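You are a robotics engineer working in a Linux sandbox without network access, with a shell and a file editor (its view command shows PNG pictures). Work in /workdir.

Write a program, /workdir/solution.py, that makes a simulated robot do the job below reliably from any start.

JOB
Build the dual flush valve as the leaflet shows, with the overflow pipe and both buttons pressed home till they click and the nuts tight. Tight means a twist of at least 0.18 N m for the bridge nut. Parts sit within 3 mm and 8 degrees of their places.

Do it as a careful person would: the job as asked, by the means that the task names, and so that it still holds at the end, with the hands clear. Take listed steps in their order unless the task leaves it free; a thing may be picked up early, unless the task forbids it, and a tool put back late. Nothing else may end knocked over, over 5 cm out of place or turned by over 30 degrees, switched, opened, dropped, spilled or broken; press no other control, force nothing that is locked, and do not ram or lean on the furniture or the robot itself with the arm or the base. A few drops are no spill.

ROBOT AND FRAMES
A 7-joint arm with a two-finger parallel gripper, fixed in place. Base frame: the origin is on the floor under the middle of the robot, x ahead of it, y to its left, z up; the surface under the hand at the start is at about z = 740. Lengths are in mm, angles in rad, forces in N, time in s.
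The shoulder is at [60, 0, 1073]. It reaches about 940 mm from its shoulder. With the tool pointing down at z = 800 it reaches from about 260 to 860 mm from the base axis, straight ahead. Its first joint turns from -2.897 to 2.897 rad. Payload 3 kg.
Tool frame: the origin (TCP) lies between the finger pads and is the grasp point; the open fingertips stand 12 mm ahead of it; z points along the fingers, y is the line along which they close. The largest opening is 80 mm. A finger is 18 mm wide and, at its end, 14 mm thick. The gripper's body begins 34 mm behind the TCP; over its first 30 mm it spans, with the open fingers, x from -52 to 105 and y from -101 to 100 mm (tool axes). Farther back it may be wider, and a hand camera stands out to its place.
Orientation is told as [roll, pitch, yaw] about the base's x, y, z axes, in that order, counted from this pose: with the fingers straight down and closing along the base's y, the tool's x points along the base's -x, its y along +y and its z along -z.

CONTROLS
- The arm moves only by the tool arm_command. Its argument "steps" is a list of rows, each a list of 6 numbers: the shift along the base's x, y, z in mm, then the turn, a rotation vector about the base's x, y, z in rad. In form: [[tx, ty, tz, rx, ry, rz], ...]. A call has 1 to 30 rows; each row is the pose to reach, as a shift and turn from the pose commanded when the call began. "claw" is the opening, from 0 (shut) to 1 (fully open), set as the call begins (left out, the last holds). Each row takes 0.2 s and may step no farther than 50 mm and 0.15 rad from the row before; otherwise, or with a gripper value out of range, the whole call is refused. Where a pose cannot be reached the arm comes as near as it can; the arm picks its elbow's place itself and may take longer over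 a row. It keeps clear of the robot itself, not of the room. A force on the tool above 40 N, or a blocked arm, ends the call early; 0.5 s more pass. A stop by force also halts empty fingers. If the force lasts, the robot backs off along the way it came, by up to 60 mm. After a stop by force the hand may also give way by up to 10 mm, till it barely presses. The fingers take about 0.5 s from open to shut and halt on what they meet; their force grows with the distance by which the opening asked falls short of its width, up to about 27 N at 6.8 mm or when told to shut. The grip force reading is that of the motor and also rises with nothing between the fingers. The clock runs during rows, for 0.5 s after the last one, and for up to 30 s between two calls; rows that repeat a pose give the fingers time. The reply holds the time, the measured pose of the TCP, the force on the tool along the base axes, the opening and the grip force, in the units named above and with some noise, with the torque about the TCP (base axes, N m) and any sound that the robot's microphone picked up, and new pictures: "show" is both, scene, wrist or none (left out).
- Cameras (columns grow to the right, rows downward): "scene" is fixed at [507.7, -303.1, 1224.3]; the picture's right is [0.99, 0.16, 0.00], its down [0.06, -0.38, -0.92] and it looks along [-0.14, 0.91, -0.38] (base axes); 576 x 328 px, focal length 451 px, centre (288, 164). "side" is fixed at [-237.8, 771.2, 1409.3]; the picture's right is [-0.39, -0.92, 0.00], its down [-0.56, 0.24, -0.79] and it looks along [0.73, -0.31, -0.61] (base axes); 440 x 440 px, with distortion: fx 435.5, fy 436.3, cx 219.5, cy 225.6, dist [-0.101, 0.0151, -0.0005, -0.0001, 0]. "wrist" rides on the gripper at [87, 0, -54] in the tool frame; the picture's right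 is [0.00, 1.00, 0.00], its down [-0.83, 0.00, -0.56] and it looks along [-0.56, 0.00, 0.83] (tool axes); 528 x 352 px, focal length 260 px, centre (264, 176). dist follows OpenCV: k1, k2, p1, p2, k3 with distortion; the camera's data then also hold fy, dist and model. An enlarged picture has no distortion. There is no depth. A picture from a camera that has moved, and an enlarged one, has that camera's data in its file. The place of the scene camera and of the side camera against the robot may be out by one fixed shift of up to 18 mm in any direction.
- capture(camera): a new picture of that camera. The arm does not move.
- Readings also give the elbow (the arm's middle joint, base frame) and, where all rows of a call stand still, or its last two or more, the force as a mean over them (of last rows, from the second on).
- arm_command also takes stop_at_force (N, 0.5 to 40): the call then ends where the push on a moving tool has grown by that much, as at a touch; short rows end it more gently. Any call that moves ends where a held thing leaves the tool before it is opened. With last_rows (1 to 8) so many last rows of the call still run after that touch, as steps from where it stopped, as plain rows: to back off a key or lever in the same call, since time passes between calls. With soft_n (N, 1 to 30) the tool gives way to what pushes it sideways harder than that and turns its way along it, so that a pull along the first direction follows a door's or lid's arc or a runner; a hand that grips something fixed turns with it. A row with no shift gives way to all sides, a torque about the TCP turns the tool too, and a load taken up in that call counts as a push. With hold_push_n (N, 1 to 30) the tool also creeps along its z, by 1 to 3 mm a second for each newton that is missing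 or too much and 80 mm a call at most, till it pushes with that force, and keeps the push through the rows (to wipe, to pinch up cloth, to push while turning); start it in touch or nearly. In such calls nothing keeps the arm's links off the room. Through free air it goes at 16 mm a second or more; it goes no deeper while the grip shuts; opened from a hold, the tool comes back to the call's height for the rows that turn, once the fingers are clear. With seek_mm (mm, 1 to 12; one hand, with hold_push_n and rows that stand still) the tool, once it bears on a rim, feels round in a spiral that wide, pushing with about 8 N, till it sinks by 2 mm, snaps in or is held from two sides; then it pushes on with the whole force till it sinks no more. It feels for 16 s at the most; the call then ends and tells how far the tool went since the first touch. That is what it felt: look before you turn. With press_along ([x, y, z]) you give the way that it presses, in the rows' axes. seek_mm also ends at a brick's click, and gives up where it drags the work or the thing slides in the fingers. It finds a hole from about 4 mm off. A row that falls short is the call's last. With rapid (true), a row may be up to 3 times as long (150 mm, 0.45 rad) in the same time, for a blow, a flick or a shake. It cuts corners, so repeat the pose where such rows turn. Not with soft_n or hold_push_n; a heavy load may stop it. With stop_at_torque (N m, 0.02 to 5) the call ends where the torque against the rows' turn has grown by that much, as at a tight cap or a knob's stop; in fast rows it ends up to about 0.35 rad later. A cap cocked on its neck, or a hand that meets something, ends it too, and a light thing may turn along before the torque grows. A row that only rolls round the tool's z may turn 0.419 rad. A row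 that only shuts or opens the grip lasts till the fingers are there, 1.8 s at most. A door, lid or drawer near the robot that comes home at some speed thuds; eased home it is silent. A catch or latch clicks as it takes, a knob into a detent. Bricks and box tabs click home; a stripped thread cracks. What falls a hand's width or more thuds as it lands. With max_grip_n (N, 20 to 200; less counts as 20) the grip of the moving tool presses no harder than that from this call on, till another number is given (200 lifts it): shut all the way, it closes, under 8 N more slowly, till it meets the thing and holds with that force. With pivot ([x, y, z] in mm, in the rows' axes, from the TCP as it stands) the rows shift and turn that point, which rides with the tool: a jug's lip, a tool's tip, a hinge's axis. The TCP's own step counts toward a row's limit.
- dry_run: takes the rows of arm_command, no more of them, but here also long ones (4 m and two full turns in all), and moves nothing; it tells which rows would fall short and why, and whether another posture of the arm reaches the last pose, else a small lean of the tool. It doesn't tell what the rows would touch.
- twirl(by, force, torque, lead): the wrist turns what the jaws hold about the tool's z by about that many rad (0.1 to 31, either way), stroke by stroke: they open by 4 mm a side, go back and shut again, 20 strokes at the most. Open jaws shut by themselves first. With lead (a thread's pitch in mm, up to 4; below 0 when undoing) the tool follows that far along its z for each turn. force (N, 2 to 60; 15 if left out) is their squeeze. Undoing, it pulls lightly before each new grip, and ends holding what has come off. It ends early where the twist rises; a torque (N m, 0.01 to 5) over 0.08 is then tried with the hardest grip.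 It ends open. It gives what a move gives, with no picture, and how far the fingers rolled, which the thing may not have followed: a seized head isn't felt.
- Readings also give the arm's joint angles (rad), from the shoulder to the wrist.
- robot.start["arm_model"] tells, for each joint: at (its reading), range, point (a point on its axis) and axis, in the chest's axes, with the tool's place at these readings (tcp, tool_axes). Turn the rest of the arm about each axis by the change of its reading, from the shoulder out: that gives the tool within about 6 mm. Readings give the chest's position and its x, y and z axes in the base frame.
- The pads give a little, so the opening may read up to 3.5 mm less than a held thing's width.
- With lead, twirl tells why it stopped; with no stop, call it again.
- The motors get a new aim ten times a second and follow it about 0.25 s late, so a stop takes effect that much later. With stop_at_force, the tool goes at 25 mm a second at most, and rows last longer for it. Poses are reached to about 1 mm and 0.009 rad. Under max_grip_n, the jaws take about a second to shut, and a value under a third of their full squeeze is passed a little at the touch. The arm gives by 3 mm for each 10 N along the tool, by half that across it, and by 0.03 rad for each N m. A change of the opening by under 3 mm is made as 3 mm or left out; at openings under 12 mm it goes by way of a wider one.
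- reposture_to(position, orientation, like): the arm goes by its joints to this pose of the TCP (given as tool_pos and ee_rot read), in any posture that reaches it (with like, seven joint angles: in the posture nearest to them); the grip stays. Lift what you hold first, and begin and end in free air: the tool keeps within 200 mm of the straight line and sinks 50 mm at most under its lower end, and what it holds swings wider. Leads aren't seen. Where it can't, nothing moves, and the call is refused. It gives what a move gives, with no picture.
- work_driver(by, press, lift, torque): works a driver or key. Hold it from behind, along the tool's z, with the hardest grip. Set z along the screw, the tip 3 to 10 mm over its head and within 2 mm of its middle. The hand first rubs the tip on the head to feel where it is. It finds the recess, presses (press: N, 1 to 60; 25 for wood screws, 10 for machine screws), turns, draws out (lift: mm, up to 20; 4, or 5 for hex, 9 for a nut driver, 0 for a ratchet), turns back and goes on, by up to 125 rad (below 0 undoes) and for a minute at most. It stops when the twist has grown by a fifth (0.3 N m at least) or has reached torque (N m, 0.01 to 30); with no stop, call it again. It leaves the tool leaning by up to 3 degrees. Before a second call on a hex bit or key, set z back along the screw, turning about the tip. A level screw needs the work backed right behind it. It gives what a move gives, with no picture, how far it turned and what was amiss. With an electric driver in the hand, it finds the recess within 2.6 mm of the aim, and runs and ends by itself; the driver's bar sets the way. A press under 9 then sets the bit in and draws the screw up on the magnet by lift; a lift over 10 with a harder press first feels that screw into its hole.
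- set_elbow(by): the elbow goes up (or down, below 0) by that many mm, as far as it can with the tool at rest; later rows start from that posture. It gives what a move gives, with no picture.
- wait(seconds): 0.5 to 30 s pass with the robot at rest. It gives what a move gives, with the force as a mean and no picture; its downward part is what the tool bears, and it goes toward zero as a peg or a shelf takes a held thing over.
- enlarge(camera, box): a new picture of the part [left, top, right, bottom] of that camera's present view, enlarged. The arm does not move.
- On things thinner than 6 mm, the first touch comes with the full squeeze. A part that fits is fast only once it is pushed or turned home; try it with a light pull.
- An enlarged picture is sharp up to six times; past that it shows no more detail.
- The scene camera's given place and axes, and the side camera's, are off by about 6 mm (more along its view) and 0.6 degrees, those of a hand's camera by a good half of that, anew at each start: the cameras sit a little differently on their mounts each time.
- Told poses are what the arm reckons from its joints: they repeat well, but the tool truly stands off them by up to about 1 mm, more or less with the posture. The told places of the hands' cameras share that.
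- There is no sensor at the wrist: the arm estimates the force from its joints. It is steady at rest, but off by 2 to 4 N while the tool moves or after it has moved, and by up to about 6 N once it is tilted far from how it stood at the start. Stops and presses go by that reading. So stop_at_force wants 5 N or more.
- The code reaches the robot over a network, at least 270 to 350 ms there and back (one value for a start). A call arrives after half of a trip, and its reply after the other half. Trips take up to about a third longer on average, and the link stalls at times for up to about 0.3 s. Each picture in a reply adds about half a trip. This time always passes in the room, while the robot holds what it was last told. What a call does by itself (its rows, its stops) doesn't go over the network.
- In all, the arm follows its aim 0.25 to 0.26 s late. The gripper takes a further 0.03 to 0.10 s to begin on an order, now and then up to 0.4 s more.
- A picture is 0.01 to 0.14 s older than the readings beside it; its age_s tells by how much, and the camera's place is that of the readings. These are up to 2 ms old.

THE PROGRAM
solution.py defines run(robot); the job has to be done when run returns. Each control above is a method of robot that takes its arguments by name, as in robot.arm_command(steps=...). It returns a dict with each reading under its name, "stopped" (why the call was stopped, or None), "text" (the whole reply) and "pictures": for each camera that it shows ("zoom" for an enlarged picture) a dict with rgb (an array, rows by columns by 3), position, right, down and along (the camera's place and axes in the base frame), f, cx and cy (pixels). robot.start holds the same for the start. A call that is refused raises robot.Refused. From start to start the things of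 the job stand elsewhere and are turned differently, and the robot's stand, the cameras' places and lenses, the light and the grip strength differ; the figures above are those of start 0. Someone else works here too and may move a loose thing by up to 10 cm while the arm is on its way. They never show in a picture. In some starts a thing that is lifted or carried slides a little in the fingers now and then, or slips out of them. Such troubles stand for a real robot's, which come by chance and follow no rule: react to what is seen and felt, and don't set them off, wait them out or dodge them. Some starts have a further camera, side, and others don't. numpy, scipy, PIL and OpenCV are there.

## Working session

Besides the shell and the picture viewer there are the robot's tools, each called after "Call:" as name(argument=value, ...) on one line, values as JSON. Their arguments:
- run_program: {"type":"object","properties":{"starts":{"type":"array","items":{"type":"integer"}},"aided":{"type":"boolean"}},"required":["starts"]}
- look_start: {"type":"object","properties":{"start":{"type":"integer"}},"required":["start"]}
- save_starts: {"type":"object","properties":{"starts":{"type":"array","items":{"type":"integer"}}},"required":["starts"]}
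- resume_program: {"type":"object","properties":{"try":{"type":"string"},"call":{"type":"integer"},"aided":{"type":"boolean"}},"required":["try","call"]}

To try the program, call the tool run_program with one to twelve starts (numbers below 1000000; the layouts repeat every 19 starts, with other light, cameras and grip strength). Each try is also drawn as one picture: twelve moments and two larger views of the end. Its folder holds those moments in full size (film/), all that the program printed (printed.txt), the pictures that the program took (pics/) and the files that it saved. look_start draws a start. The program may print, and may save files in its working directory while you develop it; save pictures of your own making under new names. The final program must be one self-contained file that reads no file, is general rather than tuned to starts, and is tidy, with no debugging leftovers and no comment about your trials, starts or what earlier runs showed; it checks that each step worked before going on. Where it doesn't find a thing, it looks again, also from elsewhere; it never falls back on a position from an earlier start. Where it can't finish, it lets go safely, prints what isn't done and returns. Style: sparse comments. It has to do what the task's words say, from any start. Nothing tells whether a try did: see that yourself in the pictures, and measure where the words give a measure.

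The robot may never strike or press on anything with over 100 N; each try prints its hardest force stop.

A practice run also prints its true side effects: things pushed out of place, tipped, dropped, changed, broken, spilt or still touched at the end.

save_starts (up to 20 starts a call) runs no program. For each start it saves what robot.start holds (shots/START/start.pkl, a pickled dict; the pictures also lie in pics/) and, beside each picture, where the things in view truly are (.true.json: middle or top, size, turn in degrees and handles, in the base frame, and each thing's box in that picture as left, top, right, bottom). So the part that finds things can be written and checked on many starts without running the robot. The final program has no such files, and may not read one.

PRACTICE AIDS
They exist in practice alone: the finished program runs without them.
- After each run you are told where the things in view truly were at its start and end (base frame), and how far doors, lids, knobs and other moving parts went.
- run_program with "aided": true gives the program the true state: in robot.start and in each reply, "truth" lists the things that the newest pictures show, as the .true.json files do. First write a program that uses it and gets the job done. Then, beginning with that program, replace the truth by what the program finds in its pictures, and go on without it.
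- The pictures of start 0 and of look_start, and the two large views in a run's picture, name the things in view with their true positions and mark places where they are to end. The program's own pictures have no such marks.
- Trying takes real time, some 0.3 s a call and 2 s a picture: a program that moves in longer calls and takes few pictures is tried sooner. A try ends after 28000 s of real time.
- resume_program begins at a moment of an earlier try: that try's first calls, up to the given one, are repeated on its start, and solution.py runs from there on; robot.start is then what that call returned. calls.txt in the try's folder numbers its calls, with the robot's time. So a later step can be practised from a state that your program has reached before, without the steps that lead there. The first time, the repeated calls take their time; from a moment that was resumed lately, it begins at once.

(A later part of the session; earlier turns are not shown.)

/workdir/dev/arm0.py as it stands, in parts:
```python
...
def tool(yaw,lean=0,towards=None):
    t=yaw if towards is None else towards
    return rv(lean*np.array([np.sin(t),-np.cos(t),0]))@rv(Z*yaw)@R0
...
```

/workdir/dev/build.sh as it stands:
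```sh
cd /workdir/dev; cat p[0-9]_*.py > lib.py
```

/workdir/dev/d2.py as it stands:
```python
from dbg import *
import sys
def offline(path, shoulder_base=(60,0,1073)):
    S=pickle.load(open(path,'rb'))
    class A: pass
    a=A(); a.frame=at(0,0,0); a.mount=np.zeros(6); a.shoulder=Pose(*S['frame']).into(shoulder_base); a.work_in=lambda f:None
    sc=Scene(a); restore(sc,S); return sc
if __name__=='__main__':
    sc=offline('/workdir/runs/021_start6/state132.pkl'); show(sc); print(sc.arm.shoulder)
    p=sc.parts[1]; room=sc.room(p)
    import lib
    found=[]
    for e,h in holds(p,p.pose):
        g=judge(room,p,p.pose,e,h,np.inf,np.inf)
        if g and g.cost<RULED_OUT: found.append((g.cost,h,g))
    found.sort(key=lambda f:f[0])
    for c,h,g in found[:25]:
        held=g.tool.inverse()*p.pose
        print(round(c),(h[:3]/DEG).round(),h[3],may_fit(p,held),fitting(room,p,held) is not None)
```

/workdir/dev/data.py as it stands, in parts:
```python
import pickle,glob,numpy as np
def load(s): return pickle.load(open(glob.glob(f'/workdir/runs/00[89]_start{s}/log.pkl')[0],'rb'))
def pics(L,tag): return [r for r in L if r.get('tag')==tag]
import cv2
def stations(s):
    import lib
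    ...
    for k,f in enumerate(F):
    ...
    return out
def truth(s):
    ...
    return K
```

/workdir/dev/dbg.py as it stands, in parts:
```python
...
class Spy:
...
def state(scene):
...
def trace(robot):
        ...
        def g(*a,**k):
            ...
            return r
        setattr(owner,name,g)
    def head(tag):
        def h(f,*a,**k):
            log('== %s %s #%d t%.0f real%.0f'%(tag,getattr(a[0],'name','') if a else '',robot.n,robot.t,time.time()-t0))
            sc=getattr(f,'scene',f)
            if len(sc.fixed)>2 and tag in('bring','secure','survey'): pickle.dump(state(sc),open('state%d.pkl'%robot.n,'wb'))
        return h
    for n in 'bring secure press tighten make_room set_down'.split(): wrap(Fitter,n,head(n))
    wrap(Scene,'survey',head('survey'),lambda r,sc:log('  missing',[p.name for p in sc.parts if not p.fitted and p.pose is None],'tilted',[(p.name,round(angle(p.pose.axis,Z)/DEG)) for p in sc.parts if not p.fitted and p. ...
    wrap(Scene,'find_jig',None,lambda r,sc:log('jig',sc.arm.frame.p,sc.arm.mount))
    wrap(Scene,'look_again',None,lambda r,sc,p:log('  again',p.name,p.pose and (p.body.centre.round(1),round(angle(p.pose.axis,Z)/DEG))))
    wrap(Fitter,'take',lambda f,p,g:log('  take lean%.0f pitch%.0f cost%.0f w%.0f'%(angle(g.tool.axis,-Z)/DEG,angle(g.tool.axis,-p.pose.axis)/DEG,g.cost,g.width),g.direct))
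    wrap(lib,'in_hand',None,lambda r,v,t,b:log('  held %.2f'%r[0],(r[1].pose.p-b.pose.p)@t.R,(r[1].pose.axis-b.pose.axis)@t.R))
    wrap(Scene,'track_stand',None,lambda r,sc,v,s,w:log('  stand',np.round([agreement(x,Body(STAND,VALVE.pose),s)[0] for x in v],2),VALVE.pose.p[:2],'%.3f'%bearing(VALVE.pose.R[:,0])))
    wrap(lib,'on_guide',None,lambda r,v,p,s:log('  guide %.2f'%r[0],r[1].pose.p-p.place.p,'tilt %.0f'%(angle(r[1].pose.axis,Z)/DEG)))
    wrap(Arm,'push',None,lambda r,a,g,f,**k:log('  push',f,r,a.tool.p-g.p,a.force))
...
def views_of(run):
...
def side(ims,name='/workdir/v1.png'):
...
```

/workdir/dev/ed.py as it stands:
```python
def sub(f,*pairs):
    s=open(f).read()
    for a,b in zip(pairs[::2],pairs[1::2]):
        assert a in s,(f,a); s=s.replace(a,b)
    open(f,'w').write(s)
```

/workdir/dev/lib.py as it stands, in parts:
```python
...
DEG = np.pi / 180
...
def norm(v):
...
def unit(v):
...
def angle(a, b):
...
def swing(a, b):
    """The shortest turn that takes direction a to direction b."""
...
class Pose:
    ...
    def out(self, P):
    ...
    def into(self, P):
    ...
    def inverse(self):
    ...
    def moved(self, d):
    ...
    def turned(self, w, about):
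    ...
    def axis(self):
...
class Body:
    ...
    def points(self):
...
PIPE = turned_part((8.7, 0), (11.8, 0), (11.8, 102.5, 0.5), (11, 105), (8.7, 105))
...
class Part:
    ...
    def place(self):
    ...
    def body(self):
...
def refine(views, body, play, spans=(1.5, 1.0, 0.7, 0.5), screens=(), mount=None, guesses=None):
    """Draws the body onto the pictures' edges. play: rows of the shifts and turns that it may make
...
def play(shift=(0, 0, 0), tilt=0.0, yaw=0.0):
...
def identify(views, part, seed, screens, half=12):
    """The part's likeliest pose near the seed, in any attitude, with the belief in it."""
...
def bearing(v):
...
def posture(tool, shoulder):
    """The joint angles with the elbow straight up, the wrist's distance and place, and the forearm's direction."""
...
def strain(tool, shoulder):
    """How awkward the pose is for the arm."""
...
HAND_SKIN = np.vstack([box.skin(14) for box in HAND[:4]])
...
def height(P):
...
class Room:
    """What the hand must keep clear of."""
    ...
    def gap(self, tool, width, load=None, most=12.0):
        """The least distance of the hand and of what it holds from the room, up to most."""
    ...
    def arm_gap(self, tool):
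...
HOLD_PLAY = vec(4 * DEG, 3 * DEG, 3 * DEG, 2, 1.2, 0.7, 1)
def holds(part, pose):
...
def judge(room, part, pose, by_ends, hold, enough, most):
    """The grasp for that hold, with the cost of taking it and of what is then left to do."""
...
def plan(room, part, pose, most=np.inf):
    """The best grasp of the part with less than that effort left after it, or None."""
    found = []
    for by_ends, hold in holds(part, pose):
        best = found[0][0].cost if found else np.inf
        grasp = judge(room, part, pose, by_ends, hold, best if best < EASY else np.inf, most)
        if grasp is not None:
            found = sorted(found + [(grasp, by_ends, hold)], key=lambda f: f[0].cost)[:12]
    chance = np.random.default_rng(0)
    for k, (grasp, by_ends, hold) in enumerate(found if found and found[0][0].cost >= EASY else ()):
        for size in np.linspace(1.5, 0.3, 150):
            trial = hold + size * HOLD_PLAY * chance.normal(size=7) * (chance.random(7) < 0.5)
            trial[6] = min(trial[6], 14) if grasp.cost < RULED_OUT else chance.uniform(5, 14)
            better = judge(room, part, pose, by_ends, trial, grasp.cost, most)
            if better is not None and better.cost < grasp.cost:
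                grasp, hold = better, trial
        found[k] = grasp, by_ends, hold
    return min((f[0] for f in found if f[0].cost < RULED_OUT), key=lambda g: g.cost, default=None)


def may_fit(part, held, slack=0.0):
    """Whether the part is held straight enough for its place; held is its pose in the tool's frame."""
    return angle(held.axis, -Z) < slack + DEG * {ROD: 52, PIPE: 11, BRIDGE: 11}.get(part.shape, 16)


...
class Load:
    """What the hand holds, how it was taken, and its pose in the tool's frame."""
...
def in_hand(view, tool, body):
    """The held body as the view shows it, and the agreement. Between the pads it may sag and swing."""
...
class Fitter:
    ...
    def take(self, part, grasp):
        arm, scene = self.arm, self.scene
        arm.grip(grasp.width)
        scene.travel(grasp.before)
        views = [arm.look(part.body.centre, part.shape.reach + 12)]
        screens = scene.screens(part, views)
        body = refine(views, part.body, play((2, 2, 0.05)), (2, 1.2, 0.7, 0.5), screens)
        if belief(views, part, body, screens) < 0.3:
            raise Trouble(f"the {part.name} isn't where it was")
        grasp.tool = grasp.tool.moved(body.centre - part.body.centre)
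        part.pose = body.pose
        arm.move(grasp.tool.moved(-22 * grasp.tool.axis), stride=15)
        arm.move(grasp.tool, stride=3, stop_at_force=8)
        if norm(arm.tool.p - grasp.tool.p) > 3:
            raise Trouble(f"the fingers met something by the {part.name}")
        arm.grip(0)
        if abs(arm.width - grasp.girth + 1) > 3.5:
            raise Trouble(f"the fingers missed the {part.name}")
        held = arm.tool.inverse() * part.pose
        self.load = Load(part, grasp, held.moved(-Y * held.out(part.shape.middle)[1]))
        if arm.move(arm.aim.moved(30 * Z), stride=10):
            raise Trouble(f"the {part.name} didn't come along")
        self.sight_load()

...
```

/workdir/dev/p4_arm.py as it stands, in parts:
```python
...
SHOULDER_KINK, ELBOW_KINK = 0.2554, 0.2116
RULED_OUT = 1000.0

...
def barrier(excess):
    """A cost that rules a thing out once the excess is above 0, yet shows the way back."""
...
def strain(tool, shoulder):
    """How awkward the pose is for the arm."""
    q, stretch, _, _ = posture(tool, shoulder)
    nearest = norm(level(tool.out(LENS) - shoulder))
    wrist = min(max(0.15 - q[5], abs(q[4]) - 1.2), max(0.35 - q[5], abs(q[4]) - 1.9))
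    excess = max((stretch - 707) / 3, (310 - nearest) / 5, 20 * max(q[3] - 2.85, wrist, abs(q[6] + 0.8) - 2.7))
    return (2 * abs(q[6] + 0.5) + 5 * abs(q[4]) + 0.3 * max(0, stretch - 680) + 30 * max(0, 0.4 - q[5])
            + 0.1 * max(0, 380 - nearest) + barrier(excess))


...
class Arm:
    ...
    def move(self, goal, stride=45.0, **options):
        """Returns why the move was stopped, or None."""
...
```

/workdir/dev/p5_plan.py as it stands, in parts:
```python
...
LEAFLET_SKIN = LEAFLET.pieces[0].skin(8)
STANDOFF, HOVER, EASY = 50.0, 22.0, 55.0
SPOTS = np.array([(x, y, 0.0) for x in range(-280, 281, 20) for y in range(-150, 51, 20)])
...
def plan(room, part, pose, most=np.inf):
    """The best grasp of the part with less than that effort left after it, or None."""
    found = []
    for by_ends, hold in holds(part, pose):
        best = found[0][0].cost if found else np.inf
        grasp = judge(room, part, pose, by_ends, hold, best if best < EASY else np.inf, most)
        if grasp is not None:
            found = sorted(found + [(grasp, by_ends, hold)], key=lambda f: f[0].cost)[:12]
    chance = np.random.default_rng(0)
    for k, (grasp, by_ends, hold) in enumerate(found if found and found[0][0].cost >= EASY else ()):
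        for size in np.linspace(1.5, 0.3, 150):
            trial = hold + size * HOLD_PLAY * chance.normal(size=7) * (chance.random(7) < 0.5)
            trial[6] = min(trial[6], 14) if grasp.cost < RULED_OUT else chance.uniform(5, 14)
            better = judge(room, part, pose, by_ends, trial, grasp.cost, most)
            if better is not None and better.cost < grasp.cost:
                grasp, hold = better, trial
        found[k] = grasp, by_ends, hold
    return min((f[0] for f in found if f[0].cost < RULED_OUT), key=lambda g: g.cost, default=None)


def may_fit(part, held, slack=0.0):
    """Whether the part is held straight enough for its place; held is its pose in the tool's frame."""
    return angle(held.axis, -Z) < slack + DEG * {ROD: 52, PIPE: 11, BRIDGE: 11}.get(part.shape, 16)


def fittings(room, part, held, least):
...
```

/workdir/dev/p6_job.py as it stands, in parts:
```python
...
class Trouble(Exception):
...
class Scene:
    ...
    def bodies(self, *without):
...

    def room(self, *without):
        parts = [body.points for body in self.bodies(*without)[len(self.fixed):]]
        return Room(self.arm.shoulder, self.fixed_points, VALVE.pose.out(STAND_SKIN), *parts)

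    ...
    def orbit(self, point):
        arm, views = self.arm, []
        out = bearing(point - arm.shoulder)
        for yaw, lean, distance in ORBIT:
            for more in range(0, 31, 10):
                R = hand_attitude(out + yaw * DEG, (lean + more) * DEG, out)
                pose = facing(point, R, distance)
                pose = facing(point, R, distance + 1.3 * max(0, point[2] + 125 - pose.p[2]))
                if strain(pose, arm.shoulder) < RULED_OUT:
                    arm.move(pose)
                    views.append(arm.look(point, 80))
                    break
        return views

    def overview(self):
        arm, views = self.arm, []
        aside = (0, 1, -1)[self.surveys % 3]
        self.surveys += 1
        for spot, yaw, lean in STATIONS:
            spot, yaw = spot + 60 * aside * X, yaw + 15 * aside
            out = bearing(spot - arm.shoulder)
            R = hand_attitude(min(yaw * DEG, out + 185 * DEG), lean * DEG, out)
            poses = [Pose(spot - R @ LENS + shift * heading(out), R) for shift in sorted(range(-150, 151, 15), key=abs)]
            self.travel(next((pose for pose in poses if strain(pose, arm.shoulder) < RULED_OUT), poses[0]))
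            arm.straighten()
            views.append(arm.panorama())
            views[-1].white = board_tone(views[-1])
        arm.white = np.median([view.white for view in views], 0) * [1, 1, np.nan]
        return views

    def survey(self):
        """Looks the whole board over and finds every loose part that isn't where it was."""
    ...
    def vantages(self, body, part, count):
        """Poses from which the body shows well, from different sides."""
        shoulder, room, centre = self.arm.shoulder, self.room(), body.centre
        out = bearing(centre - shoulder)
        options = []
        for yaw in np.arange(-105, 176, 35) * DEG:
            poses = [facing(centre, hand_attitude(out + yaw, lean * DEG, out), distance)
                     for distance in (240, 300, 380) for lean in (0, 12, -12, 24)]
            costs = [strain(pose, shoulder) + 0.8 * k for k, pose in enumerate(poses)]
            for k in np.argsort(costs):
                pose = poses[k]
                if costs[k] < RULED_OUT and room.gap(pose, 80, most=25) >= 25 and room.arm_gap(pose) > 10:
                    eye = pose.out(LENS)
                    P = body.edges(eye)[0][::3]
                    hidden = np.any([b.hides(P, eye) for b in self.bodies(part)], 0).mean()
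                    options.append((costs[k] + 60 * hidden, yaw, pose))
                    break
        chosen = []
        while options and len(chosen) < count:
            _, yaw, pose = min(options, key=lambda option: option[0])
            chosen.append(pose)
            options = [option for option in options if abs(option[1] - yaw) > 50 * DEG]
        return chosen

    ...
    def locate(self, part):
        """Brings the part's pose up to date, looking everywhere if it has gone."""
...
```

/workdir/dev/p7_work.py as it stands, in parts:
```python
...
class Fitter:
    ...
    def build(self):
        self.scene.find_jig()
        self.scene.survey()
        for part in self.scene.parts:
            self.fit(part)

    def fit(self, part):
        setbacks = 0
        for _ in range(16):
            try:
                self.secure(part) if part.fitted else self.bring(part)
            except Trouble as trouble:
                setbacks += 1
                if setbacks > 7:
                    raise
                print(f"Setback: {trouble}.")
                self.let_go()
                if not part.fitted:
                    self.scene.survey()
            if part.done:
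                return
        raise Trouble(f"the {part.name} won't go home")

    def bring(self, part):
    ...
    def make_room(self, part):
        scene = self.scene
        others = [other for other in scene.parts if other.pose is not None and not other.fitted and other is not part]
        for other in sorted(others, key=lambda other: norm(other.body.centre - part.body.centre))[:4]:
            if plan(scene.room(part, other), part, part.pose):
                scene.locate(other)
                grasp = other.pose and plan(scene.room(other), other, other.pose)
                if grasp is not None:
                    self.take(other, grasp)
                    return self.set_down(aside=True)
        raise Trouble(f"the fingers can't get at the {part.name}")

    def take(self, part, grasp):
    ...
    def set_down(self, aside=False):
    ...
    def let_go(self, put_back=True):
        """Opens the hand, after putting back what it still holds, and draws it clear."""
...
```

```bash
cd /workdir/dev; cat > /tmp/a.py <<'E'
import sys; sys.path.insert(0,'/workdir/dev')
from d2 import *
run='/workdir/runs/027_start77/'
V=views_of(run)
sc=offline(run+'state210.pkl'); p=sc.parts[1]
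ks=[n for n in V if 217<=n<=232]; print([(n,V[n].width,V[n].tool[0].round(1)) for n in ks])
print(Pose(*V[ks[-1]].tool).inverse().R@p.pose.axis)
side([V[n].rgb[...,::-1] for n in ks[-2:]])
run='/workdir/runs/027_start87/'
for n in (806,860,911):
    sc=offline(run+'state%d.pkl'%n); p=sc.parts[8]; print(p.body.centre,p.pose.axis, height(p.body.points))
    room=sc.room(p); g=plan(room,p,p.pose); print(g and g.cost)
L=sc.fixed[2]; print(L.pose.p,bearing(L.pose.R[:,0]))
import data
K=data.truth(11); print(K[8].body.centre,K[8].pose.axis,K[7].body.centre,K[7].pose.axis, pickle.load(open('leaf.pkl','rb'))[11])
E
python3 /tmp/a.py;  sed -n 46,100p ../runs/027_start77/log.txt | cut -c1-150
```

```text
[(220, 35.1, array([-224.2,  119.4,   59. ])), (225, 20.2, array([-236.8,  135.7,   42.8]))]
[-0.9  -0.1   0.43]
[-114.23   92.18    3.87] [-0.05  0.73  0.69] -0.20912875303062362
154.89569032436054
[-114.09   93.57    2.64] [0.01 0.67 0.74] -0.04488289354139141
None
[-114.12   93.59    2.48] [0.   0.67 0.74] -0.3116034807526664
None
[-37. 156.  -4.] 0.03490658503988659
[-113.78   92.95    3.49] [-0.05  0.73  0.69] [134.18  82.5    7.06] [0. 0. 1.] (array([-38., 158.,  -7.]), array([[ 1.  , -0.01,  0.02],
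       [ 0.03,  0.47, -0.88],
       [ 0.  ,  0.88,  0.47]]))
== bring lift tube #210 t327 real328
    id lift tube [213, 216] 0.68 [-238.  143.    7.] 97
  again lift tube (array([-238.1,  143.2,    6.7]), 97)
  take lean23 pitch116 cost226 w35 False
  held 0.03 [-0.14 -0.19 -0.4 ] [ 0. -0.  0.]
Setback: the lift tube isn't in the fingers as it was.
== survey  #232 t366 real361
  stand [0.72 0.66 0.54 0.42 0.67 0.44] [0.04 0.14] -0.000
  missing [] tilted [('lift tube', 97), ('small float', 21), ('small button', 85)]
== bring lift tube #274 t404 real397
    id lift tube [277, 279] 0.64 [-238.  142.    7.] 97
  again lift tube (array([-238. ,  142.3,    6.7]), 97)
  take lean23 pitch118 cost209 w36 False
  held 0.85 [-0.18 -0.08 -0.29] [-0.01  0.   -0.03]
== set_down  #288 t434 real423
  #292 arm_command ['stop_at_force'] F [-0.2, 0.1, 0.7] w 20.5 ['stopped in row 11']
== bring lift tube #295 t468 real484
    id lift tube [299, 302] 0.54 [224. -73.  16.] 97
  again lift tube (array([223.6, -73.3,  16. ]), 97)
  take lean43 pitch55 cost116 w36 False
  held 0.48 [-0.6  -0.16  0.3 ] [ 0.05  0.   -0.07]
== set_down  #311 t501 real512
  #315 arm_command ['stop_at_force'] F [-0.8, 0.0, 2.3] w 20.9 ['stopped in row 11']
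== bring lift tube #318 t515 real533
    id lift tube [322, 325] 0.67 [224. -63.  40.] 0
  again lift tube (array([224. , -62.8,  39.9]), 0)
  take lean0 pitch0 cost19 w36 True
  held 0.65 [-0.34 -0.38  0.1 ] [ 0.01 -0.    0.  ]
  held 0.70 [ 0.67  0.36 -0.07] [-0.01 -0.    0.  ]
  stand [0.67] [-0.48 -0.  ] -0.003
  push 7 True [-0.34 -0.48 -0.57] [0.42 0.57 1.  ]
  push 33 False [-0.58  0.85  1.56] [ 1.77 -0.07 35.  ]
== secure lift tube #375 t586 real677
  stand [0.62 0.76] [-0.16  0.31] 0.002
  guide 0.73 [-0.29  0.63  0.03] tilt 0
== bring ballast ring #383 t594 real686
  again ballast ring (array([-166.1,  -65.2,    5.2]), 0)
  take lean0 pitch0 cost26 w52 True
  held 0.68 [-0.05 -0.51 -0.26] [0. 0. 0.]
  held 0.73 [0.   0.81 0.5 ] [-0. -0.  0.]
  stand [0.78] [-0.57 -0.06] -0.003
  push 7 True [-0.18 -0.27  0.33] [-0.29  1.41  1.  ]
  push 7 True [-0.26 -0.17 -0.64] [0.07 1.2  0.9 ]
== secure ballast ring #426 t648 real768
  stand [0.7 0.7] [-0.32  0.1 ] -0.000
  guide 0.61 [-0.42  0.37  0.89] tilt 0
== bring large float #436 t661 real779
  again large float (array([ -33.9, -174.7,   13.1]), 0)
  take lean0 pitch0 cost24 w64 True
  held 0.71 [ 0.23 -0.52 -0.19] [-0.01  0.    0.  ]
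  held 0.70 [-0.03  0.19 -0.1 ] [ 0. -0. -0.]
  stand [0.75] [-0.52  0.17] -0.003
  push 7 True [ 0.23 -0.11  0.03] [-0.64  0.49  1.4 ]
  push 7 True [-0.19  0.14 -0.35] [0.14 0.28 2.5 ]
== secure large float #482 t719 real865
```

View /workdir/v1.png

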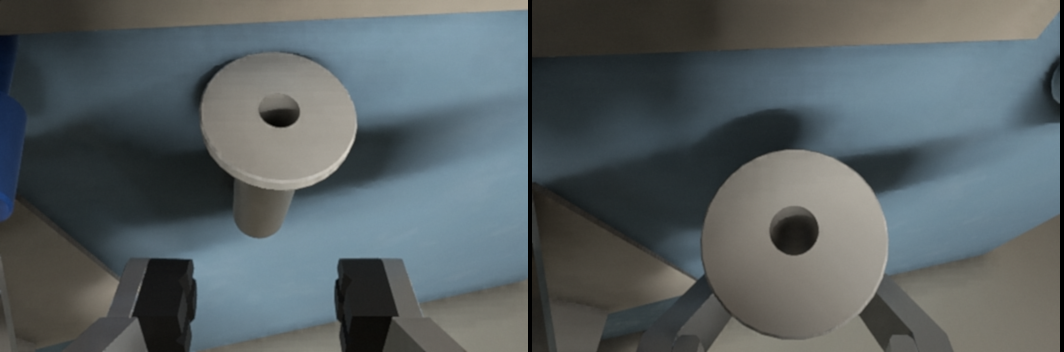

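```bash
cd /workdir/dev; cat > /tmp/a.py <<'E'
import sys; sys.path.insert(0,'/workdir/dev')
from d2 import *
import lib
run='/workdir/runs/027_start87/'
for n in (806,860):
    sc=offline(run+'state%d.pkl'%n); p=sc.parts[8]; room=sc.room(p); pose=p.pose
    found=[]
    for e,h in holds(p,pose):
        g=judge(room,p,pose,e,h,np.inf,np.inf)
        if g: found.append((g.cost,h,g))
    found.sort(key=lambda f:f[0]); print(n,len(found))
    def detail(g):
        tool=g.tool; way=[tool.moved(d) for d in (0*Z,15*Z,35*Z,-20*tool.axis,-50*tool.axis)]
        line=pose.out(np.outer(np.arange(*p.band)+.5,Z)); x,_,z=tool.into(line).T
        return 'ax',tool.axis,'x',tool.R[:,0],'gaps',np.round([room.gap(w,g.width) for w in way],1),'arm %.0f'%room.arm_gap(tool),'strain %.0f %.0f'%(strain(tool,room.shoulder),strain(way[-1],room.shoulder)),'cov',((abs(x)<7)&(z>-5)&(z<10.5)).sum(),'own %.1f'%Room(room.shoulder,pose.out(p.shape.points)).gap(tool,g.width,most=6),'h %.1f'%height(tool.out(HAND_SKIN)),'w',g.width,posture(tool,room.shoulder)[0][3:],round(posture(tool,room.shoulder)[1])
    for c,h,g in found[:8]: print(round(c),(h[:3]/DEG).round(),h[3],*detail(g))
    g=plan(room,p,pose)
    if g: print('PLAN',round(g.cost),*detail(g))
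E
python3 /tmp/a.py
```

```text
806 566
1758 [ 79. -75.   0.] 13.5 ax [ 0.3   0.45 -0.84] x [-0.03 -0.87 -0.48] gaps [ -1.   -1.   -7.6  -6.9 -15.2] arm 5 strain 13 7 cov 6 own 5.6 h -9.8 w 41 [ 0.92 -0.72  0.71  0.94] 701
1758 [259.  75.   0.] 13.5 ax [ 0.3   0.45 -0.84] x [0.03 0.87 0.48] gaps [ -1.   -1.   -7.6  -6.9 -15.2] arm 5 strain 13 7 cov 6 own 5.6 h 4.6 w 41 [ 0.92 -0.72  0.71 -2.2 ] 701
1758 [ 79. -75.   0.] 9.5 ax [ 0.3   0.45 -0.84] x [-0.03 -0.87 -0.48] gaps [ -2.8  -2.9  -8.4  -8.3 -15.3] arm 6 strain 12 7 cov 8 own 5.0 h -9.8 w 41 [ 0.95 -0.73  0.7   0.95] 699
1759 [259.  75.   0.] 9.5 ax [ 0.3   0.45 -0.84] x [0.03 0.87 0.48] gaps [ -2.8  -2.9  -8.4  -8.3 -15.3] arm 6 strain 13 7 cov 8 own 5.0 h 4.6 w 41 [ 0.95 -0.73  0.7  -2.19] 699
1761 [259.  80.   0.] 9.5 ax [ 0.3   0.53 -0.79] x [0.   0.83 0.56] gaps [ -7.   -6.7 -10.5 -11.5 -15.4] arm 3 strain 11 8 cov 8 own 4.9 h -0.7 w 41 [ 1.02 -0.89  0.62 -2.04] 693
1763 [259.  80.   0.] 13.5 ax [ 0.3   0.53 -0.79] x [0.   0.83 0.56] gaps [ -5.5  -5.1  -9.3  -9.9 -15.3] arm 2 strain 12 8 cov 5 own 5.6 h -0.7 w 41 [ 0.99 -0.88  0.63 -2.06] 695
1765 [259.  85.   0.] 13.5 ax [ 0.3   0.6  -0.74] x [-0.02  0.78  0.62] gaps [ -9.2  -9.   -9.3 -13.9 -15.3] arm 0 strain 11 8 cov 5 own 5.6 h -6.0 w 41 [ 1.04 -1.06  0.57 -1.9 ] 690
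1772 [259.  85.   0.] 9.5 ax [ 0.3   0.6  -0.74] x [-0.02  0.78  0.62] gaps [-11.1 -10.7 -11.1 -14.6 -15.7] arm 2 strain 11 8 cov 7 own 4.9 h -6.0 w 41 [ 1.06 -1.07  0.57 -1.89] 688
PLAN 155 ax [ 0.19  0.33 -0.92] x [-0.12  0.94  0.31] gaps [ 9.3 11.1 11.1 11.   4.5] arm 0 strain 14 9 cov 6 own 3.7 h 17.0 w 38 [ 0.85 -0.42  0.77 -2.65] 707
860 568
1562 [262.  70.   0.] 9.5 ax [ 0.33  0.42 -0.85] x [0.13 0.87 0.48] gaps [ -5.4  -5.6 -11.3  -6.5 -11. ] arm 10 strain 14 8 cov 6 own 5.0 h 7.8 w 41 [ 0.87 -0.69  0.78 -2.13] 705
1617 [262.  80.   0.] 13.5 ax [ 0.34  0.57 -0.75] x [0.07 0.78 0.62] gaps [ -9.5  -9.4 -10.   -9.4 -10.4] arm 5 strain 12 8 cov 5 own 5.6 h -2.9 w 41 [ 0.99 -1.    0.65 -1.87] 695
1633 [262.  75.   0.] 9.5 ax [ 0.34  0.5  -0.8 ] x [0.1  0.83 0.55] gaps [ -8.4  -8.2 -10.8  -9.2 -11.1] arm 7 strain 13 7 cov 7 own 5.0 h 2.5 w 41 [ 0.95 -0.84  0.7  -2.  ] 698
1634 [262.  80.   0.] 9.5 ax [ 0.34  0.57 -0.75] x [0.07 0.78 0.62] gaps [-10.4 -10.7 -10.6 -10.1 -11. ] arm 6 strain 12 8 cov 7 own 4.9 h -2.9 w 41 [ 1.01 -1.01  0.65 -1.86] 693
1640 [ 82. -70.   0.] 9.5 ax [ 0.33  0.42 -0.85] x [-0.13 -0.87 -0.48] gaps [ -5.4  -5.6 -11.3  -6.5 -11. ] arm 10 strain 14 8 cov 6 own 5.0 h -9.6 w 41 [ 0.87 -0.69  0.78  1.01] 705
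1645 [262.  75.   0.] 13.5 ax [ 0.34  0.5  -0.8 ] x [0.1  0.83 0.55] gaps [ -7.2  -7.5  -9.9  -7.6 -11.3] arm 6 strain 13 7 cov 5 own 5.7 h 2.5 w 41 [ 0.93 -0.84  0.71 -2.02] 700
1706 [262.  85.   0.] 9.5 ax [ 0.35  0.63 -0.69] x [0.04 0.73 0.68] gaps [-12.9 -13.3 -12.9 -10.1 -10.1] arm 6 strain 11 8 cov 6 own 4.9 h -8.3 w 41 [ 1.04 -1.18  0.62 -1.7 ] 690
1763 [262.  90.   0.] 9.5 ax [ 0.35  0.69 -0.63] x [0.01 0.67 0.74] gaps [-14.8 -15.2 -14.8 -10.4 -10.4] arm 7 strain 11 9 cov 6 own 4.9 h -13.8 w 41 [ 1.07 -1.36  0.61 -1.56] 687
```

```bash
cd /workdir/dev; cat > /tmp/a.py <<'E'
import sys; sys.path.insert(0,'/workdir/dev')
from d2 import *
import lib,time
run='/workdir/runs/027_start87/'
def detail(g,room):
    if not g: return None
    tool=g.tool; way=[tool.moved(d) for d in (0*Z,15*Z,35*Z,-20*tool.axis,-50*tool.axis)]
    return round(g.cost),'ax',tool.axis,'x',tool.R[:,0],'gaps',np.round([room.gap(w,g.width) for w in way],1),'arm %.0f'%room.arm_gap(tool),'w',g.width,round(posture(tool,room.shoulder)[1])
for n in (860,911):
    sc=offline(run+'state%d.pkl'%n); p=sc.parts[8]; pose=p.pose
    for name,wo in (('now',()),('no nut',(7,)),('no bridge',(6,7)),('bare',(5,6,7))):
        room=sc.room(p,*[sc.parts[k] for k in wo]); t=time.time()
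        print(n,name,detail(plan(room,p,pose),room),round(time.time()-t))
E
python3 /tmp/a.py
```

```text
860 now None 4
860 no nut None 4
860 no bridge (126, 'ax', array([ 0.12,  0.3 , -0.95]), 'x', array([0.05, 0.95, 0.31]), 'gaps', array([4.3, 6.6, 6.6, 7.9, 7.1]), 'arm 0', 'w', 39, 706) 4
860 bare (126, 'ax', array([ 0.12,  0.3 , -0.95]), 'x', array([0.05, 0.95, 0.31]), 'gaps', array([ 4.3,  8.5, 12. ,  7.9,  7.1]), 'arm 0', 'w', 39, 706) 4
911 now None 4
911 no nut None 4
911 no bridge (128, 'ax', array([ 0.15,  0.33, -0.93]), 'x', array([0.02, 0.94, 0.33]), 'gaps', array([5.5, 7.2, 7. , 8. , 6.2]), 'arm 0', 'w', 36, 706) 3
911 bare (128, 'ax', array([ 0.15,  0.33, -0.93]), 'x', array([0.02, 0.94, 0.33]), 'gaps', array([ 5.5, 11. , 12. ,  8. ,  6.2]), 'arm 0', 'w', 36, 706) 3
```

```bash
cd /workdir/dev; cat > /tmp/a.py <<'E'
import sys; sys.path.insert(0,'/workdir/dev')
from d2 import *
run='/workdir/runs/027_start87/'
sc=offline(run+'state860.pkl'); p=sc.parts[8]; room=sc.room(p,*sc.parts[5:8]); g=plan(room,p,p.pose); tool=g.tool
q,st,wrist,forearm=posture(tool,room.shoulder); print(room.shoulder,q,st,wrist,forearm,tool.p)
fork = wrist + 75 * unit(np.cross(forearm, tool.axis))
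for b in [tool.p - HAND_LENGTH * tool.axis, wrist, (wrist + fork) / 2, fork, fork - 80 * forearm]:
    d=np.linalg.norm(room.points-b,axis=1); print(b,d.min(),room.points[d.argmin()])
E
python3 /tmp/a.py; python3 - <<'E'
import pickle,numpy as np
np.set_printoptions(precision=3,suppress=True)
s=pickle.load(open('/workdir/shots/0/start.pkl','rb')); print(s['arm_model'])
E
```

```text
[ 112.27 -705.64  323.95] [ 1.88  1.29  0.    0.86 -0.3   0.76 -2.58] 705.9310265293901 [-95.93 -44.23 191.6 ] [-0.25  0.8  -0.55] [-114.55   92.25   13.78]
[-138.78   30.44  209.84] 96.06375605272805 [-59.38   1.77 164.  ]
[-95.93 -44.23 191.6 ] 62.12075988580894 [-57.94  -3.55 164.  ]
[-128.34  -60.7   182.4 ] 92.33245098787145 [-59.37  -2.13 164.  ]
[-160.74  -77.17  173.2 ] 126.46275425236674 [-59.37  -2.13 164.  ]
[-140.61 -141.14  216.82] 168.97956315270423 [-57.94  -3.55 164.  ]
{'at': [0.88698, -0.05358, 0.00908, 2.20069, 0.0007, 0.99449, 0.8957], 'range': [[-2.86234, 2.86234], [-1.72788, 1.72788], [-2.86234, 2.86234], [0.10472, 3.03687], [-2.86234, 2.86234], [-0.57596, 3.12414], [-3.64774, 2.07694]], 'point': [[60.0, 0.0, 0.0], [60.0, 0.0, 0.0], [49.3, -13.1, 315.5], [100.8, 51.2, 320.0], [330.0, 337.7, 179.9], [330.0, 337.7, 179.9], [385.0, 406.4, 72.9]], 'axis': [[0.0, 0.0, 1.0], [-0.7752, 0.6318, 0.0], [-0.0338, -0.0415, 0.9986], [-0.7809, 0.6247, -0.0005], [0.524, 0.6546, -0.545], [-0.7807, 0.6249, 0.0], [-0.0001, 0.0, -1.0]], 'slides': [False, False, False, False, False, False, False], 'tcp': [385.0, 406.4, -27.1], 'tool_axes': [[-1.0, 0.0, 0.0001], [0.0, 1.0, 0.0], [-0.0001, 0.0, -1.0]]}
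```

```bash
cd /workdir/dev; cat > /tmp/e.py <<'E'
import sys; sys.path.insert(0,'/workdir/dev')
from ed import sub
sub('p5_plan.py','''            trial = hold + size * HOLD_PLAY * chance.normal(size=7) * (chance.random(7) < 0.5)
''','''            trial = hold + size * HOLD_PLAY * chance.normal(size=7) * (chance.random(7) < 0.5)
            trial[0] = trial[0] if part.shape.round else hold[0]
''','''def may_fit(''','''def squared(part, held, girth):
    """The part's pose in the tool's frame once the pads have turned it square and centred it."""
    if part.shape.round:
        normal = unit(Y - held.axis[1] * held.axis) if girth == part.girth else held.axis
    else:
        normal = held.R[:, 1]
    held = held.turned(swing(normal * np.sign(normal[1]), Y), 0 * Z)
    return held.moved(-Y * held.out(part.shape.middle)[1])


def may_fit(''')
sub('p7_work.py','''        held = arm.tool.inverse() * part.pose
        self.load = Load(part, grasp, held.moved(-Y * held.out(part.shape.middle)[1]))
''','''        self.load = Load(part, grasp, squared(part, arm.tool.inverse() * part.pose, grasp.girth))
''')
E
python3 /tmp/e.py; sh build.sh; cat > /tmp/a.py <<'E'
import sys; sys.path.insert(0,'/workdir/dev')
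from d2 import *
import lib,time,inspect
run='/workdir/runs/027_start77/'
V=views_of(run); sc=offline(run+'state210.pkl'); p=sc.parts[1]; v=V[225]; tool=Pose(*v.tool)
pose=refine([V[220]],p.body,play((2,2,.05))).pose
held=squared(p,tool.moved(-30*Z).inverse()*pose,22); print(in_hand(v,tool,Body(p.shape,tool*held))[0])
run='/workdir/runs/027_start87/'
V=views_of(run); sc=offline(run+'state624.pkl'); p=sc.parts[6]; v=V[639]; tool=Pose(*v.tool)
held=squared(p,tool.moved(-30*Z).inverse()*p.pose,32); print(in_hand(v,tool,Body(p.shape,tool*held))[0])
def detail(g,room):
    if not g: return None
    tool=g.tool; way=[tool.moved(d) for d in (0*Z,15*Z,35*Z,-20*tool.axis,-50*tool.axis)]
    return round(g.cost),'ax',tool.axis,'x',tool.R[:,0],'gaps',np.round([room.gap(w,g.width) for w in way],1),'arm %.0f'%room.arm_gap(tool),'w',g.width,round(posture(tool,room.shoulder)[1])
src=inspect.getsource(lib.plan); st=inspect.getsource(lib.strain)
for name,a,b in (('long',src.replace('0.3, 150','0.2, 1000'),st),('712',src,st.replace('707','712')),('both',src.replace('0.3, 150','0.2, 1000'),st.replace('707','712'))):
  exec(a,lib.__dict__); exec(b,lib.__dict__)
  for n in (860,911):
    sc=offline(run+'state%d.pkl'%n); p=sc.parts[8]; room=sc.room(p); t=time.time()
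    print(n,name,detail(lib.plan(room,p,p.pose),room),round(time.time()-t))
E
python3 /tmp/a.py
```

```text
0.7622215775872868
0.582071397407686
860 long None 15
911 long None 16
860 712 None 4
911 712 None 4
860 both (236, 'ax', array([ 0.18,  0.28, -0.94]), 'x', array([ 0.04, -0.96, -0.28]), 'gaps', array([6.8, 8.9, 8.9, 9.7, 4. ]), 'arm 0', 'w', 37, 711) 16
911 both (233, 'ax', array([ 0.18,  0.28, -0.94]), 'x', array([ 0.05, -0.96, -0.28]), 'gaps', array([ 7.6,  9.1,  9.1, 11. ,  5.3]), 'arm 0', 'w', 36, 712) 16
```

```bash
cd /workdir/dev; cat > /tmp/e.py <<'E'
import sys; sys.path.insert(0,'/workdir/dev')
from ed import sub
sub('p4_arm.py','''(stretch - 707) / 3''','''(stretch - 712) / 3''',
'''    return (2 * abs(q[6] + 0.5) + 5 * abs(q[4]) + 0.3 * max(0, stretch - 680) + 30 * max(0, 0.4 - q[5])
            + 0.1 * max(0, 380 - nearest) + barrier(excess))''','''    return (2 * abs(q[6] + 0.5) + 5 * abs(q[4]) + 30 * max(0, 0.4 - q[5]) + 0.1 * max(0, 380 - nearest)
            + 0.3 * max(0, stretch - 680) + 10 * max(0, stretch - 705) + barrier(excess))''',
'''RULED_OUT = 1000.0''','''EASY, RULED_OUT = 55.0, 1000.0''')
sub('p5_plan.py','''STANDOFF, HOVER, EASY = 50.0, 22.0, 55.0''','''STANDOFF, HOVER = 50.0, 22.0''',
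'''    chance = np.random.default_rng(0)
    for k, (grasp, by_ends, hold) in enumerate(found if found and found[0][0].cost >= EASY else ()):
        for size in np.linspace(1.5, 0.3, 150):
            trial = hold + size * HOLD_PLAY * chance.normal(size=7) * (chance.random(7) < 0.5)
            trial[0] = trial[0] if part.shape.round else hold[0]
            trial[6] = min(trial[6], 14) if grasp.cost < RULED_OUT else chance.uniform(5, 14)
            better = judge(room, part, pose, by_ends, trial, grasp.cost, most)
            if better is not None and better.cost < grasp.cost:
                grasp, hold = better, trial
        found[k] = grasp, by_ends, hold
    return min((f[0] for f in found if f[0].cost < RULED_OUT), key=lambda g: g.cost, default=None)
''','''    chance = np.random.default_rng(0)

    def improved(grasp, by_ends, hold, steps):
        for size in np.linspace(1.5, 0.2, steps):
            trial = hold + size * HOLD_PLAY * chance.normal(size=7) * (chance.random(7) < 0.5)
            trial[0] = trial[0] if part.shape.round else hold[0]
            trial[6] = min(trial[6], 14) if grasp.cost < RULED_OUT else chance.uniform(5, 14)
            better = judge(room, part, pose, by_ends, trial, grasp.cost, most)
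            if better is not None and better.cost < grasp.cost:
                grasp, hold = better, trial
        return grasp, by_ends, hold

    for steps, enough in (150, EASY), (1000, RULED_OUT if most == np.inf else np.inf):
        if found and found[0][0].cost >= enough:
            found = sorted((improved(*f, steps) for f in found), key=lambda f: f[0].cost)
    return found[0][0] if found and found[0][0].cost < RULED_OUT else None
''')
sub('p6_job.py','''                if strain(pose, arm.shoulder) < RULED_OUT:
                    arm.move(pose)''','''                if strain(pose, arm.shoulder) < EASY:
                    arm.move(pose)''','''if strain(pose, arm.shoulder) < RULED_OUT), poses[0]))''','''if strain(pose, arm.shoulder) < EASY), poses[0]))''',
'''if costs[k] < RULED_OUT and room.gap(pose, 80''','''if costs[k] < EASY and room.gap(pose, 80''',
'''    def room(self, *without):
        parts = [body.points for body in self.bodies(*without)[len(self.fixed):]]
''','''    def room(self, *without, seated=()):
        parts = [body.points for body in self.bodies(*without, *seated)[len(self.fixed):]]
        parts += [part.place.out(part.shape.points) for part in seated]
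''')
sub('p7_work.py','''        for part in self.scene.parts:
            self.fit(part)
''','''        for part in self.scene.parts:
            if part.shape is PIPE:
                self.look_ahead()
            self.fit(part)

    def look_ahead(self):
        """Moves awkward parts into the open before the valve grows in their way."""
        scene = self.scene
        for k, part in enumerate(scene.parts):
            if part.fitted or part.pose is None:
                continue
            later = plan(scene.room(part, seated=scene.parts[:k]), part, part.pose)
            now = None if later and later.direct else plan(scene.room(part), part, part.pose)
            if now and (later is None or now.cost < later.cost - 5):
                try:
                    self.move_aside(part)
                except Trouble as trouble:
                    self.recover(part, trouble)
''','''                print(f"Setback: {trouble}.")
                self.let_go()
                if not part.fitted:
                    self.scene.survey()
            if part.done:
                return
        raise Trouble(f"the {part.name} won't go home")
''','''                self.recover(part, trouble)
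            if part.done:
                return
        raise Trouble(f"the {part.name} won't go home")

    def recover(self, part, trouble):
        print(f"Setback: {trouble}.")
        self.let_go()
        if not part.fitted:
            self.scene.survey()
''','''            if plan(scene.room(part, other), part, part.pose):
                scene.locate(other)
                grasp = other.pose and plan(scene.room(other), other, other.pose)
                if grasp is not None:
                    self.take(other, grasp)
                    return self.set_down(aside=True)
        raise Trouble(f"the fingers can't get at the {part.name}")
''','''            if plan(scene.room(part, other), part, part.pose) and self.move_aside(other):
                return
        raise Trouble(f"the fingers can't get at the {part.name}")

    def move_aside(self, part):
        """Returns whether the part could be taken."""
        self.scene.locate(part)
        grasp = part.pose and plan(self.scene.room(part), part, part.pose)
        if grasp is not None:
            self.take(part, grasp)
            self.set_down(aside=True)
        return grasp is not None
''')
E
python3 /tmp/e.py; sh build.sh; sed -i "s/'bring secure press tighten make_room set_down'/'bring secure press tighten make_room set_down move_aside'/" dbg.py; cd ../runs; for s in 78 80 85; do echo "=== $s"; grep -n "  #\|Setback\|seek\|Stopped\|take.*False\|== press\|missing \[.[a-z]" 027_start$s/log.txt | cut -c1-170; done
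```

```text
=== 78
2:== survey  #14 t22 real17
72:  #346 arm_command ['hold_push_n', 'seek_mm', 'press_along'] F [0.7, -2.8, -2.2] w 37.2 ['mean force: [-0.31, -2.72, 2.45]', 'the tool went since the first touch: [-1.
73:  seek [-0.49 -0.85 80.3 ]
108:  #483 arm_command ['hold_push_n', 'seek_mm', 'press_along'] F [-1.1, -0.4, -1.1] w 24.0 ['mean force: [-0.62, -0.58, 3.32]', 'the tool went since the first touch: [-
109:  seek [  0.29  52.1  105.  ]
110:  #488 arm_command [] F [-3.8, -5.6, 18.9] w 24.0 ['heard: snap']
148:  take lean3 pitch94 cost172 w41 False
150:== set_down  #616 t1101 real1423
154:  take lean24 pitch68 cost114 w40 False
156:== set_down  #638 t1145 real1480
207:  #826 arm_command [] F [-2.3, -5.7, 13.7] w 20.9 ['heard: snap']
215:  take lean14 pitch38 cost125 w40 False
217:== set_down  #853 t1616 real2123
225:  #892 arm_command [] F [-0.7, -8.4, 21.1] w 28.8 ['heard: snap']
=== 80
2:== survey  #14 t22 real17
56:  #249 arm_command [] F [2.1, -0.7, 0.4] w 0.0 ['heard: thud', 'stopped in row 4: the held thing left the tool; the commanded pose is now the measured one']
57:Setback: the arm stopped on its way: stopped in row 4: the held thing left the tool; the commanded pose is now the measured one.
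58:== survey  #252 t388 real466
75:Setback: the large float isn't where it was.
76:== survey  #359 t523 real615
88:  #437 arm_command ['hold_push_n', 'seek_mm', 'press_along'] F [0.6, 0.8, 0.7] w 48.0 ['mean force: [-0.83, -0.46, 4.99]', 'the tool went since the first touch: [-0.1,
89:  seek [ 2.13 -0.15 81.35]
101:  #479 arm_command ['hold_push_n', 'seek_mm', 'press_along'] F [-0.3, 0.1, 1.2] w 40.2 ['mean force: [-1.48, -1.64, 5.85]', 'the tool went since the first touch: [-2.
102:  seek [-0.56 -0.56 94.55]
115:  #524 arm_command [] F [-3.7, -3.0, 23.6] w 24.0 ['heard: snap']
183:  take lean11 pitch82 cost120 w26 False
185:== set_down  #753 t1399 real2053
186:  #757 arm_command ['stop_at_force'] F [-0.1, -0.9, 4.5] w 14.5 ['stopped in row 11']
206:  #835 arm_command ['hold_push_n', 'seek_mm', 'press_along'] F [0.5, 0.8, 5.9] w 20.8 ['mean force: [-0.09, -1.2, 8.43]', 'the tool went since the first touch: [0.4, 
207:  seek [-15.12   0.75 191.25]
211:  #851 arm_command [] F [-2.4, -2.1, 19.2] w 20.8 ['heard: snap']
223:  #889 arm_command ['hold_push_n', 'seek_mm', 'press_along'] F [0.1, -1.0, 1.9] w 29.0 ['mean force: [-0.57, -1.02, 7.24]', 'the tool went since the first touch: [0.7
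224:  seek [ 18.76   2.71 185.05]
225:  #892 arm_command [] F [-1.8, -3.1, 15.8] w 29.0 ['heard: snap']
=== 85
2:== survey  #14 t22 real17
45:  take lean25 pitch25 cost82 w36 False
47:== set_down  #219 t354 real368
48:  #221 arm_command [] F [0.5, -0.3, 0.4] w 0.0 ['stopped in row 12: the held thing left the tool; the commanded pose is now the measured one']
49:Setback: the arm stopped on its way: stopped in row 12: the held thing left the tool; the commanded pose is now the measured one.
50:== survey  #224 t364 real382
61:  take lean0 pitch97 cost169 w35 False
63:== set_down  #306 t491 real512
64:  #310 arm_command ['stop_at_force'] F [0.6, -1.0, 0.7] w 19.9 ['stopped in row 11']
68:  take lean1 pitch96 cost173 w36 False
70:== set_down  #328 t546 real592
74:  take lean0 pitch97 cost172 w36 False
76:== set_down  #349 t595 real664
80:  take lean0 pitch98 cost170 w36 False
82:== set_down  #371 t647 real745
86:  take lean0 pitch97 cost172 w34 False
88:== set_down  #393 t699 real817
92:  take lean0 pitch97 cost172 w36 False
94:== set_down  #414 t746 real880
98:  take lean43 pitch56 cost122 w36 False
100:== set_down  #436 t796 real942
101:  #440 arm_command ['stop_at_force'] F [1.6, -2.4, 1.6] w 21.1 ['stopped in row 11']
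146:  #650 arm_command ['hold_push_n', 'seek_mm', 'press_along'] F [2.3, -2.5, 0.8] w 40.2 ['mean force: [1.32, -2.34, 4.76]', 'the tool went since the first touch: [-1.7
147:  seek [-1.   -1.3  97.15]
155:  take lean49 pitch131 cost206 w37 False
157:== set_down  #676 t1136 real1402
161:  take lean40 pitch50 cost98 w38 False
163:== set_down  #696 t1190 real1473
171:  #736 arm_command [] F [-1.5, -6.8, 23.4] w 22.6 ['heard: snap']
194:  #826 arm_command ['hold_push_n', 'seek_mm', 'press_along'] F [0.8, -0.7, 2.2] w 26.5 ['mean force: [2.0, -0.9, 6.46]', 'the tool went since the first touch: [-0.6, 
195:  seek [-57.08  -0.86 171.75]
213:  take lean3 pitch43 cost71 w41 False
215:== set_down  #875 t1660 real2339
265:  #1067 arm_command [] F [0.2, -4.3, 20.1] w 20.7 ['heard: snap']
277:  #1110 arm_command [] F [1.4, -2.5, 16.0] w 28.9 ['heard: snap']
```

```bash
cd /workdir/dev; sed -n 42,106p ../runs/027_start85/log.txt | grep "again\|take\|held\|==" | cut -c1-120;  sed -n 150,166p ../runs/027_start85/log.txt | cut -c1-120; cat > /tmp/a.py <<'E'
import sys; sys.path.insert(0,'/workdir/dev')
from d2 import *
import glob,re
run='/workdir/runs/027_start85/'
sts=sorted((int(re.findall(r'state(\d+)',s)[0]),s) for s in glob.glob(run+'/state*.pkl'))
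V=views_of(run)
for n,s in sts:
    if 300<n<440:
        sc=offline(s); p=sc.parts[1]
        vs=[V[k] for k in sorted(V) if k>n][:2]
        sc_,b=identify(vs,p,p.body,sc.bodies(p))
        print(n,'planned',p.body.centre,p.pose.axis,'seen',b.centre,b.pose.axis)
        for pose in p.pose,b.pose:
            g=plan(sc.room(p),p,pose); print('    ',round(g.cost),g.tool.axis,round(angle(g.tool.axis,-pose.axis)/DEG))
print(sc.arm.shoulder)
E
python3 /tmp/a.py
```

```text
== bring lift tube #204 t322 real337
  again lift tube (array([-230.4,   82. ,   40.5]), 0)
  take lean25 pitch25 cost82 w36 False
  held 0.80 [-0.53 -0.67  0.06] [ 0.01 -0.   -0.  ]
== set_down  #219 t354 real368
  #221 arm_command [] F [0.5, -0.3, 0.4] w 0.0 ['stopped in row 12: the held thing left the tool; the commanded pose is 
Setback: the arm stopped on its way: stopped in row 12: the held thing left the tool; the commanded pose is now the meas
== survey  #224 t364 real382
  again lift tube None
  again ballast ring (array([-118.2,  -92.4,    5.9]), 0)
  again small button (array([ -93.6, -158.5,    7.2]), 0)
== bring lift tube #292 t466 real486
  again lift tube (array([-148.5,  -35.3,   15.8]), 97)
  take lean0 pitch97 cost169 w35 False
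  held 0.41 [-0.08 -1.72 -0.44] [0.   0.   0.01]
== set_down  #306 t491 real512
== bring lift tube #313 t520 real567
  again lift tube (array([  40.6, -124.6,   15.9]), 97)
  take lean1 pitch96 cost173 w36 False
  held 0.67 [ 0.01 -0.82 -0.4 ] [-0.  0. -0.]
== set_down  #328 t546 real592
== bring lift tube #334 t569 real635
  again lift tube (array([  41.1, -127.3,   16.4]), 97)
  take lean0 pitch97 cost172 w36 False
  held 0.51 [ 0.08 -1.29  0.17] [-0.    0.   -0.02]
== set_down  #349 t595 real664
== bring lift tube #355 t621 real717
  again lift tube (array([  38.2, -129.9,   14.5]), 98)
  take lean0 pitch98 cost170 w36 False
  held 0.71 [ 0.04 -1.16 -0.51] [-0.    0.   -0.01]
== set_down  #371 t647 real745
== bring lift tube #378 t674 real793
  again lift tube (array([  40.3, -126.5,   16. ]), 97)
  take lean0 pitch97 cost172 w34 False
  held 0.67 [-0.03 -0.86  1.  ] [0. 0. 0.]
== set_down  #393 t699 real817
== bring lift tube #398 t720 real856
  again lift tube (array([  40.7, -127.1,   15.8]), 97)
  take lean0 pitch97 cost172 w36 False
  held 0.70 [-0.04 -0.26  0.77] [ 0.   -0.    0.01]
== set_down  #414 t746 real880
== bring lift tube #420 t768 real917
  again lift tube (array([  41.5, -128. ,   15.9]), 97)
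  take lean43 pitch56 cost122 w36 False
  held 0.59 [-0.12 -0.87  0.13] [-0. -0.  0.]
== set_down  #436 t796 real942
== bring lift tube #443 t811 real967
  again lift tube (array([276.6,   4.5,  40.4]), 0)
  take lean0 pitch0 cost19 w36 True
  held 0.81 [-0.43 -0.64 -0.41] [ 0.01 -0.01 -0.  ]
  stand [0.75 0.74] [ 0.43 -0.03] -0.002
  guide 0.73 [-0.84 -0.18  0.99] tilt 1
== bring overflow pipe #662 t1107 real1378
    id overflow pipe [665, 667] 0.51 [-275.  -33.   53.] 180
  again overflow pipe (array([-275.4,  -33.3,   52.6]), 180)
  take lean49 pitch131 cost206 w37 False
  held 0.44 [ 2.23 -0.92 -1.64] [-0.    0.   -0.01]
== set_down  #676 t1136 real1402
== bring overflow pipe #682 t1163 real1449
    id overflow pipe [685, 687] 0.52 [-218. -151.   10.] 90
  again overflow pipe (array([-218.1, -150.7,   10.4]), 90)
  take lean40 pitch50 cost98 w38 False
  held 0.68 [ 1.4  -1.22 -1.54] [-0.01 -0.    0.01]
== set_down  #696 t1190 real1473
== bring overflow pipe #703 t1204 real1495
  again overflow pipe (array([-219.1, -149.4,   52.6]), 0)
  take lean0 pitch0 cost19 w38 True
313 planned [  40.   -130.     20.92] [ 0.87  0.5  -0.  ] seen [  40.57 -124.62   15.93] [ 0.87  0.48 -0.12]
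     106 [-0.57 -0.11 -0.81] 57
     173 [-0.   -0.01 -1.  ] 97
334 planned [  40. -130.   21.] [0.87 0.5  0.  ] seen [  41.12 -127.28   16.37] [ 0.86  0.5  -0.12]
     106 [-0.58 -0.11 -0.81] 56
     172 [ 0.  0. -1.] 97
355 planned [  40.   -130.     20.97] [-0.87  0.5   0.  ] seen [  38.18 -129.86   14.52] [-0.86  0.49 -0.14]
     169 [-0.  0. -1.] 90
     170 [ 0.01 -0.   -1.  ] 98
378 planned [  40.   -130.     20.94] [ 0.87  0.5  -0.  ] seen [  40.27 -126.52   15.99] [ 0.86  0.49 -0.13]
     106 [-0.57 -0.11 -0.81] 57
     172 [-0. -0. -1.] 97
398 planned [  40.   -130.     20.99] [ 0.87  0.5  -0.  ] seen [  40.73 -127.14   15.76] [ 0.86  0.5  -0.12]
     106 [-0.57 -0.11 -0.81] 57
     172 [-0.  0. -1.] 97
420 planned [  40.   -130.     20.92] [0.86 0.5  0.  ] seen [  41.53 -127.95   15.86] [ 0.86  0.5  -0.13]
     107 [-0.56 -0.09 -0.82] 58
     122 [-0.65 -0.18 -0.74] 57
[  58.62 -707.9   324.15]
```

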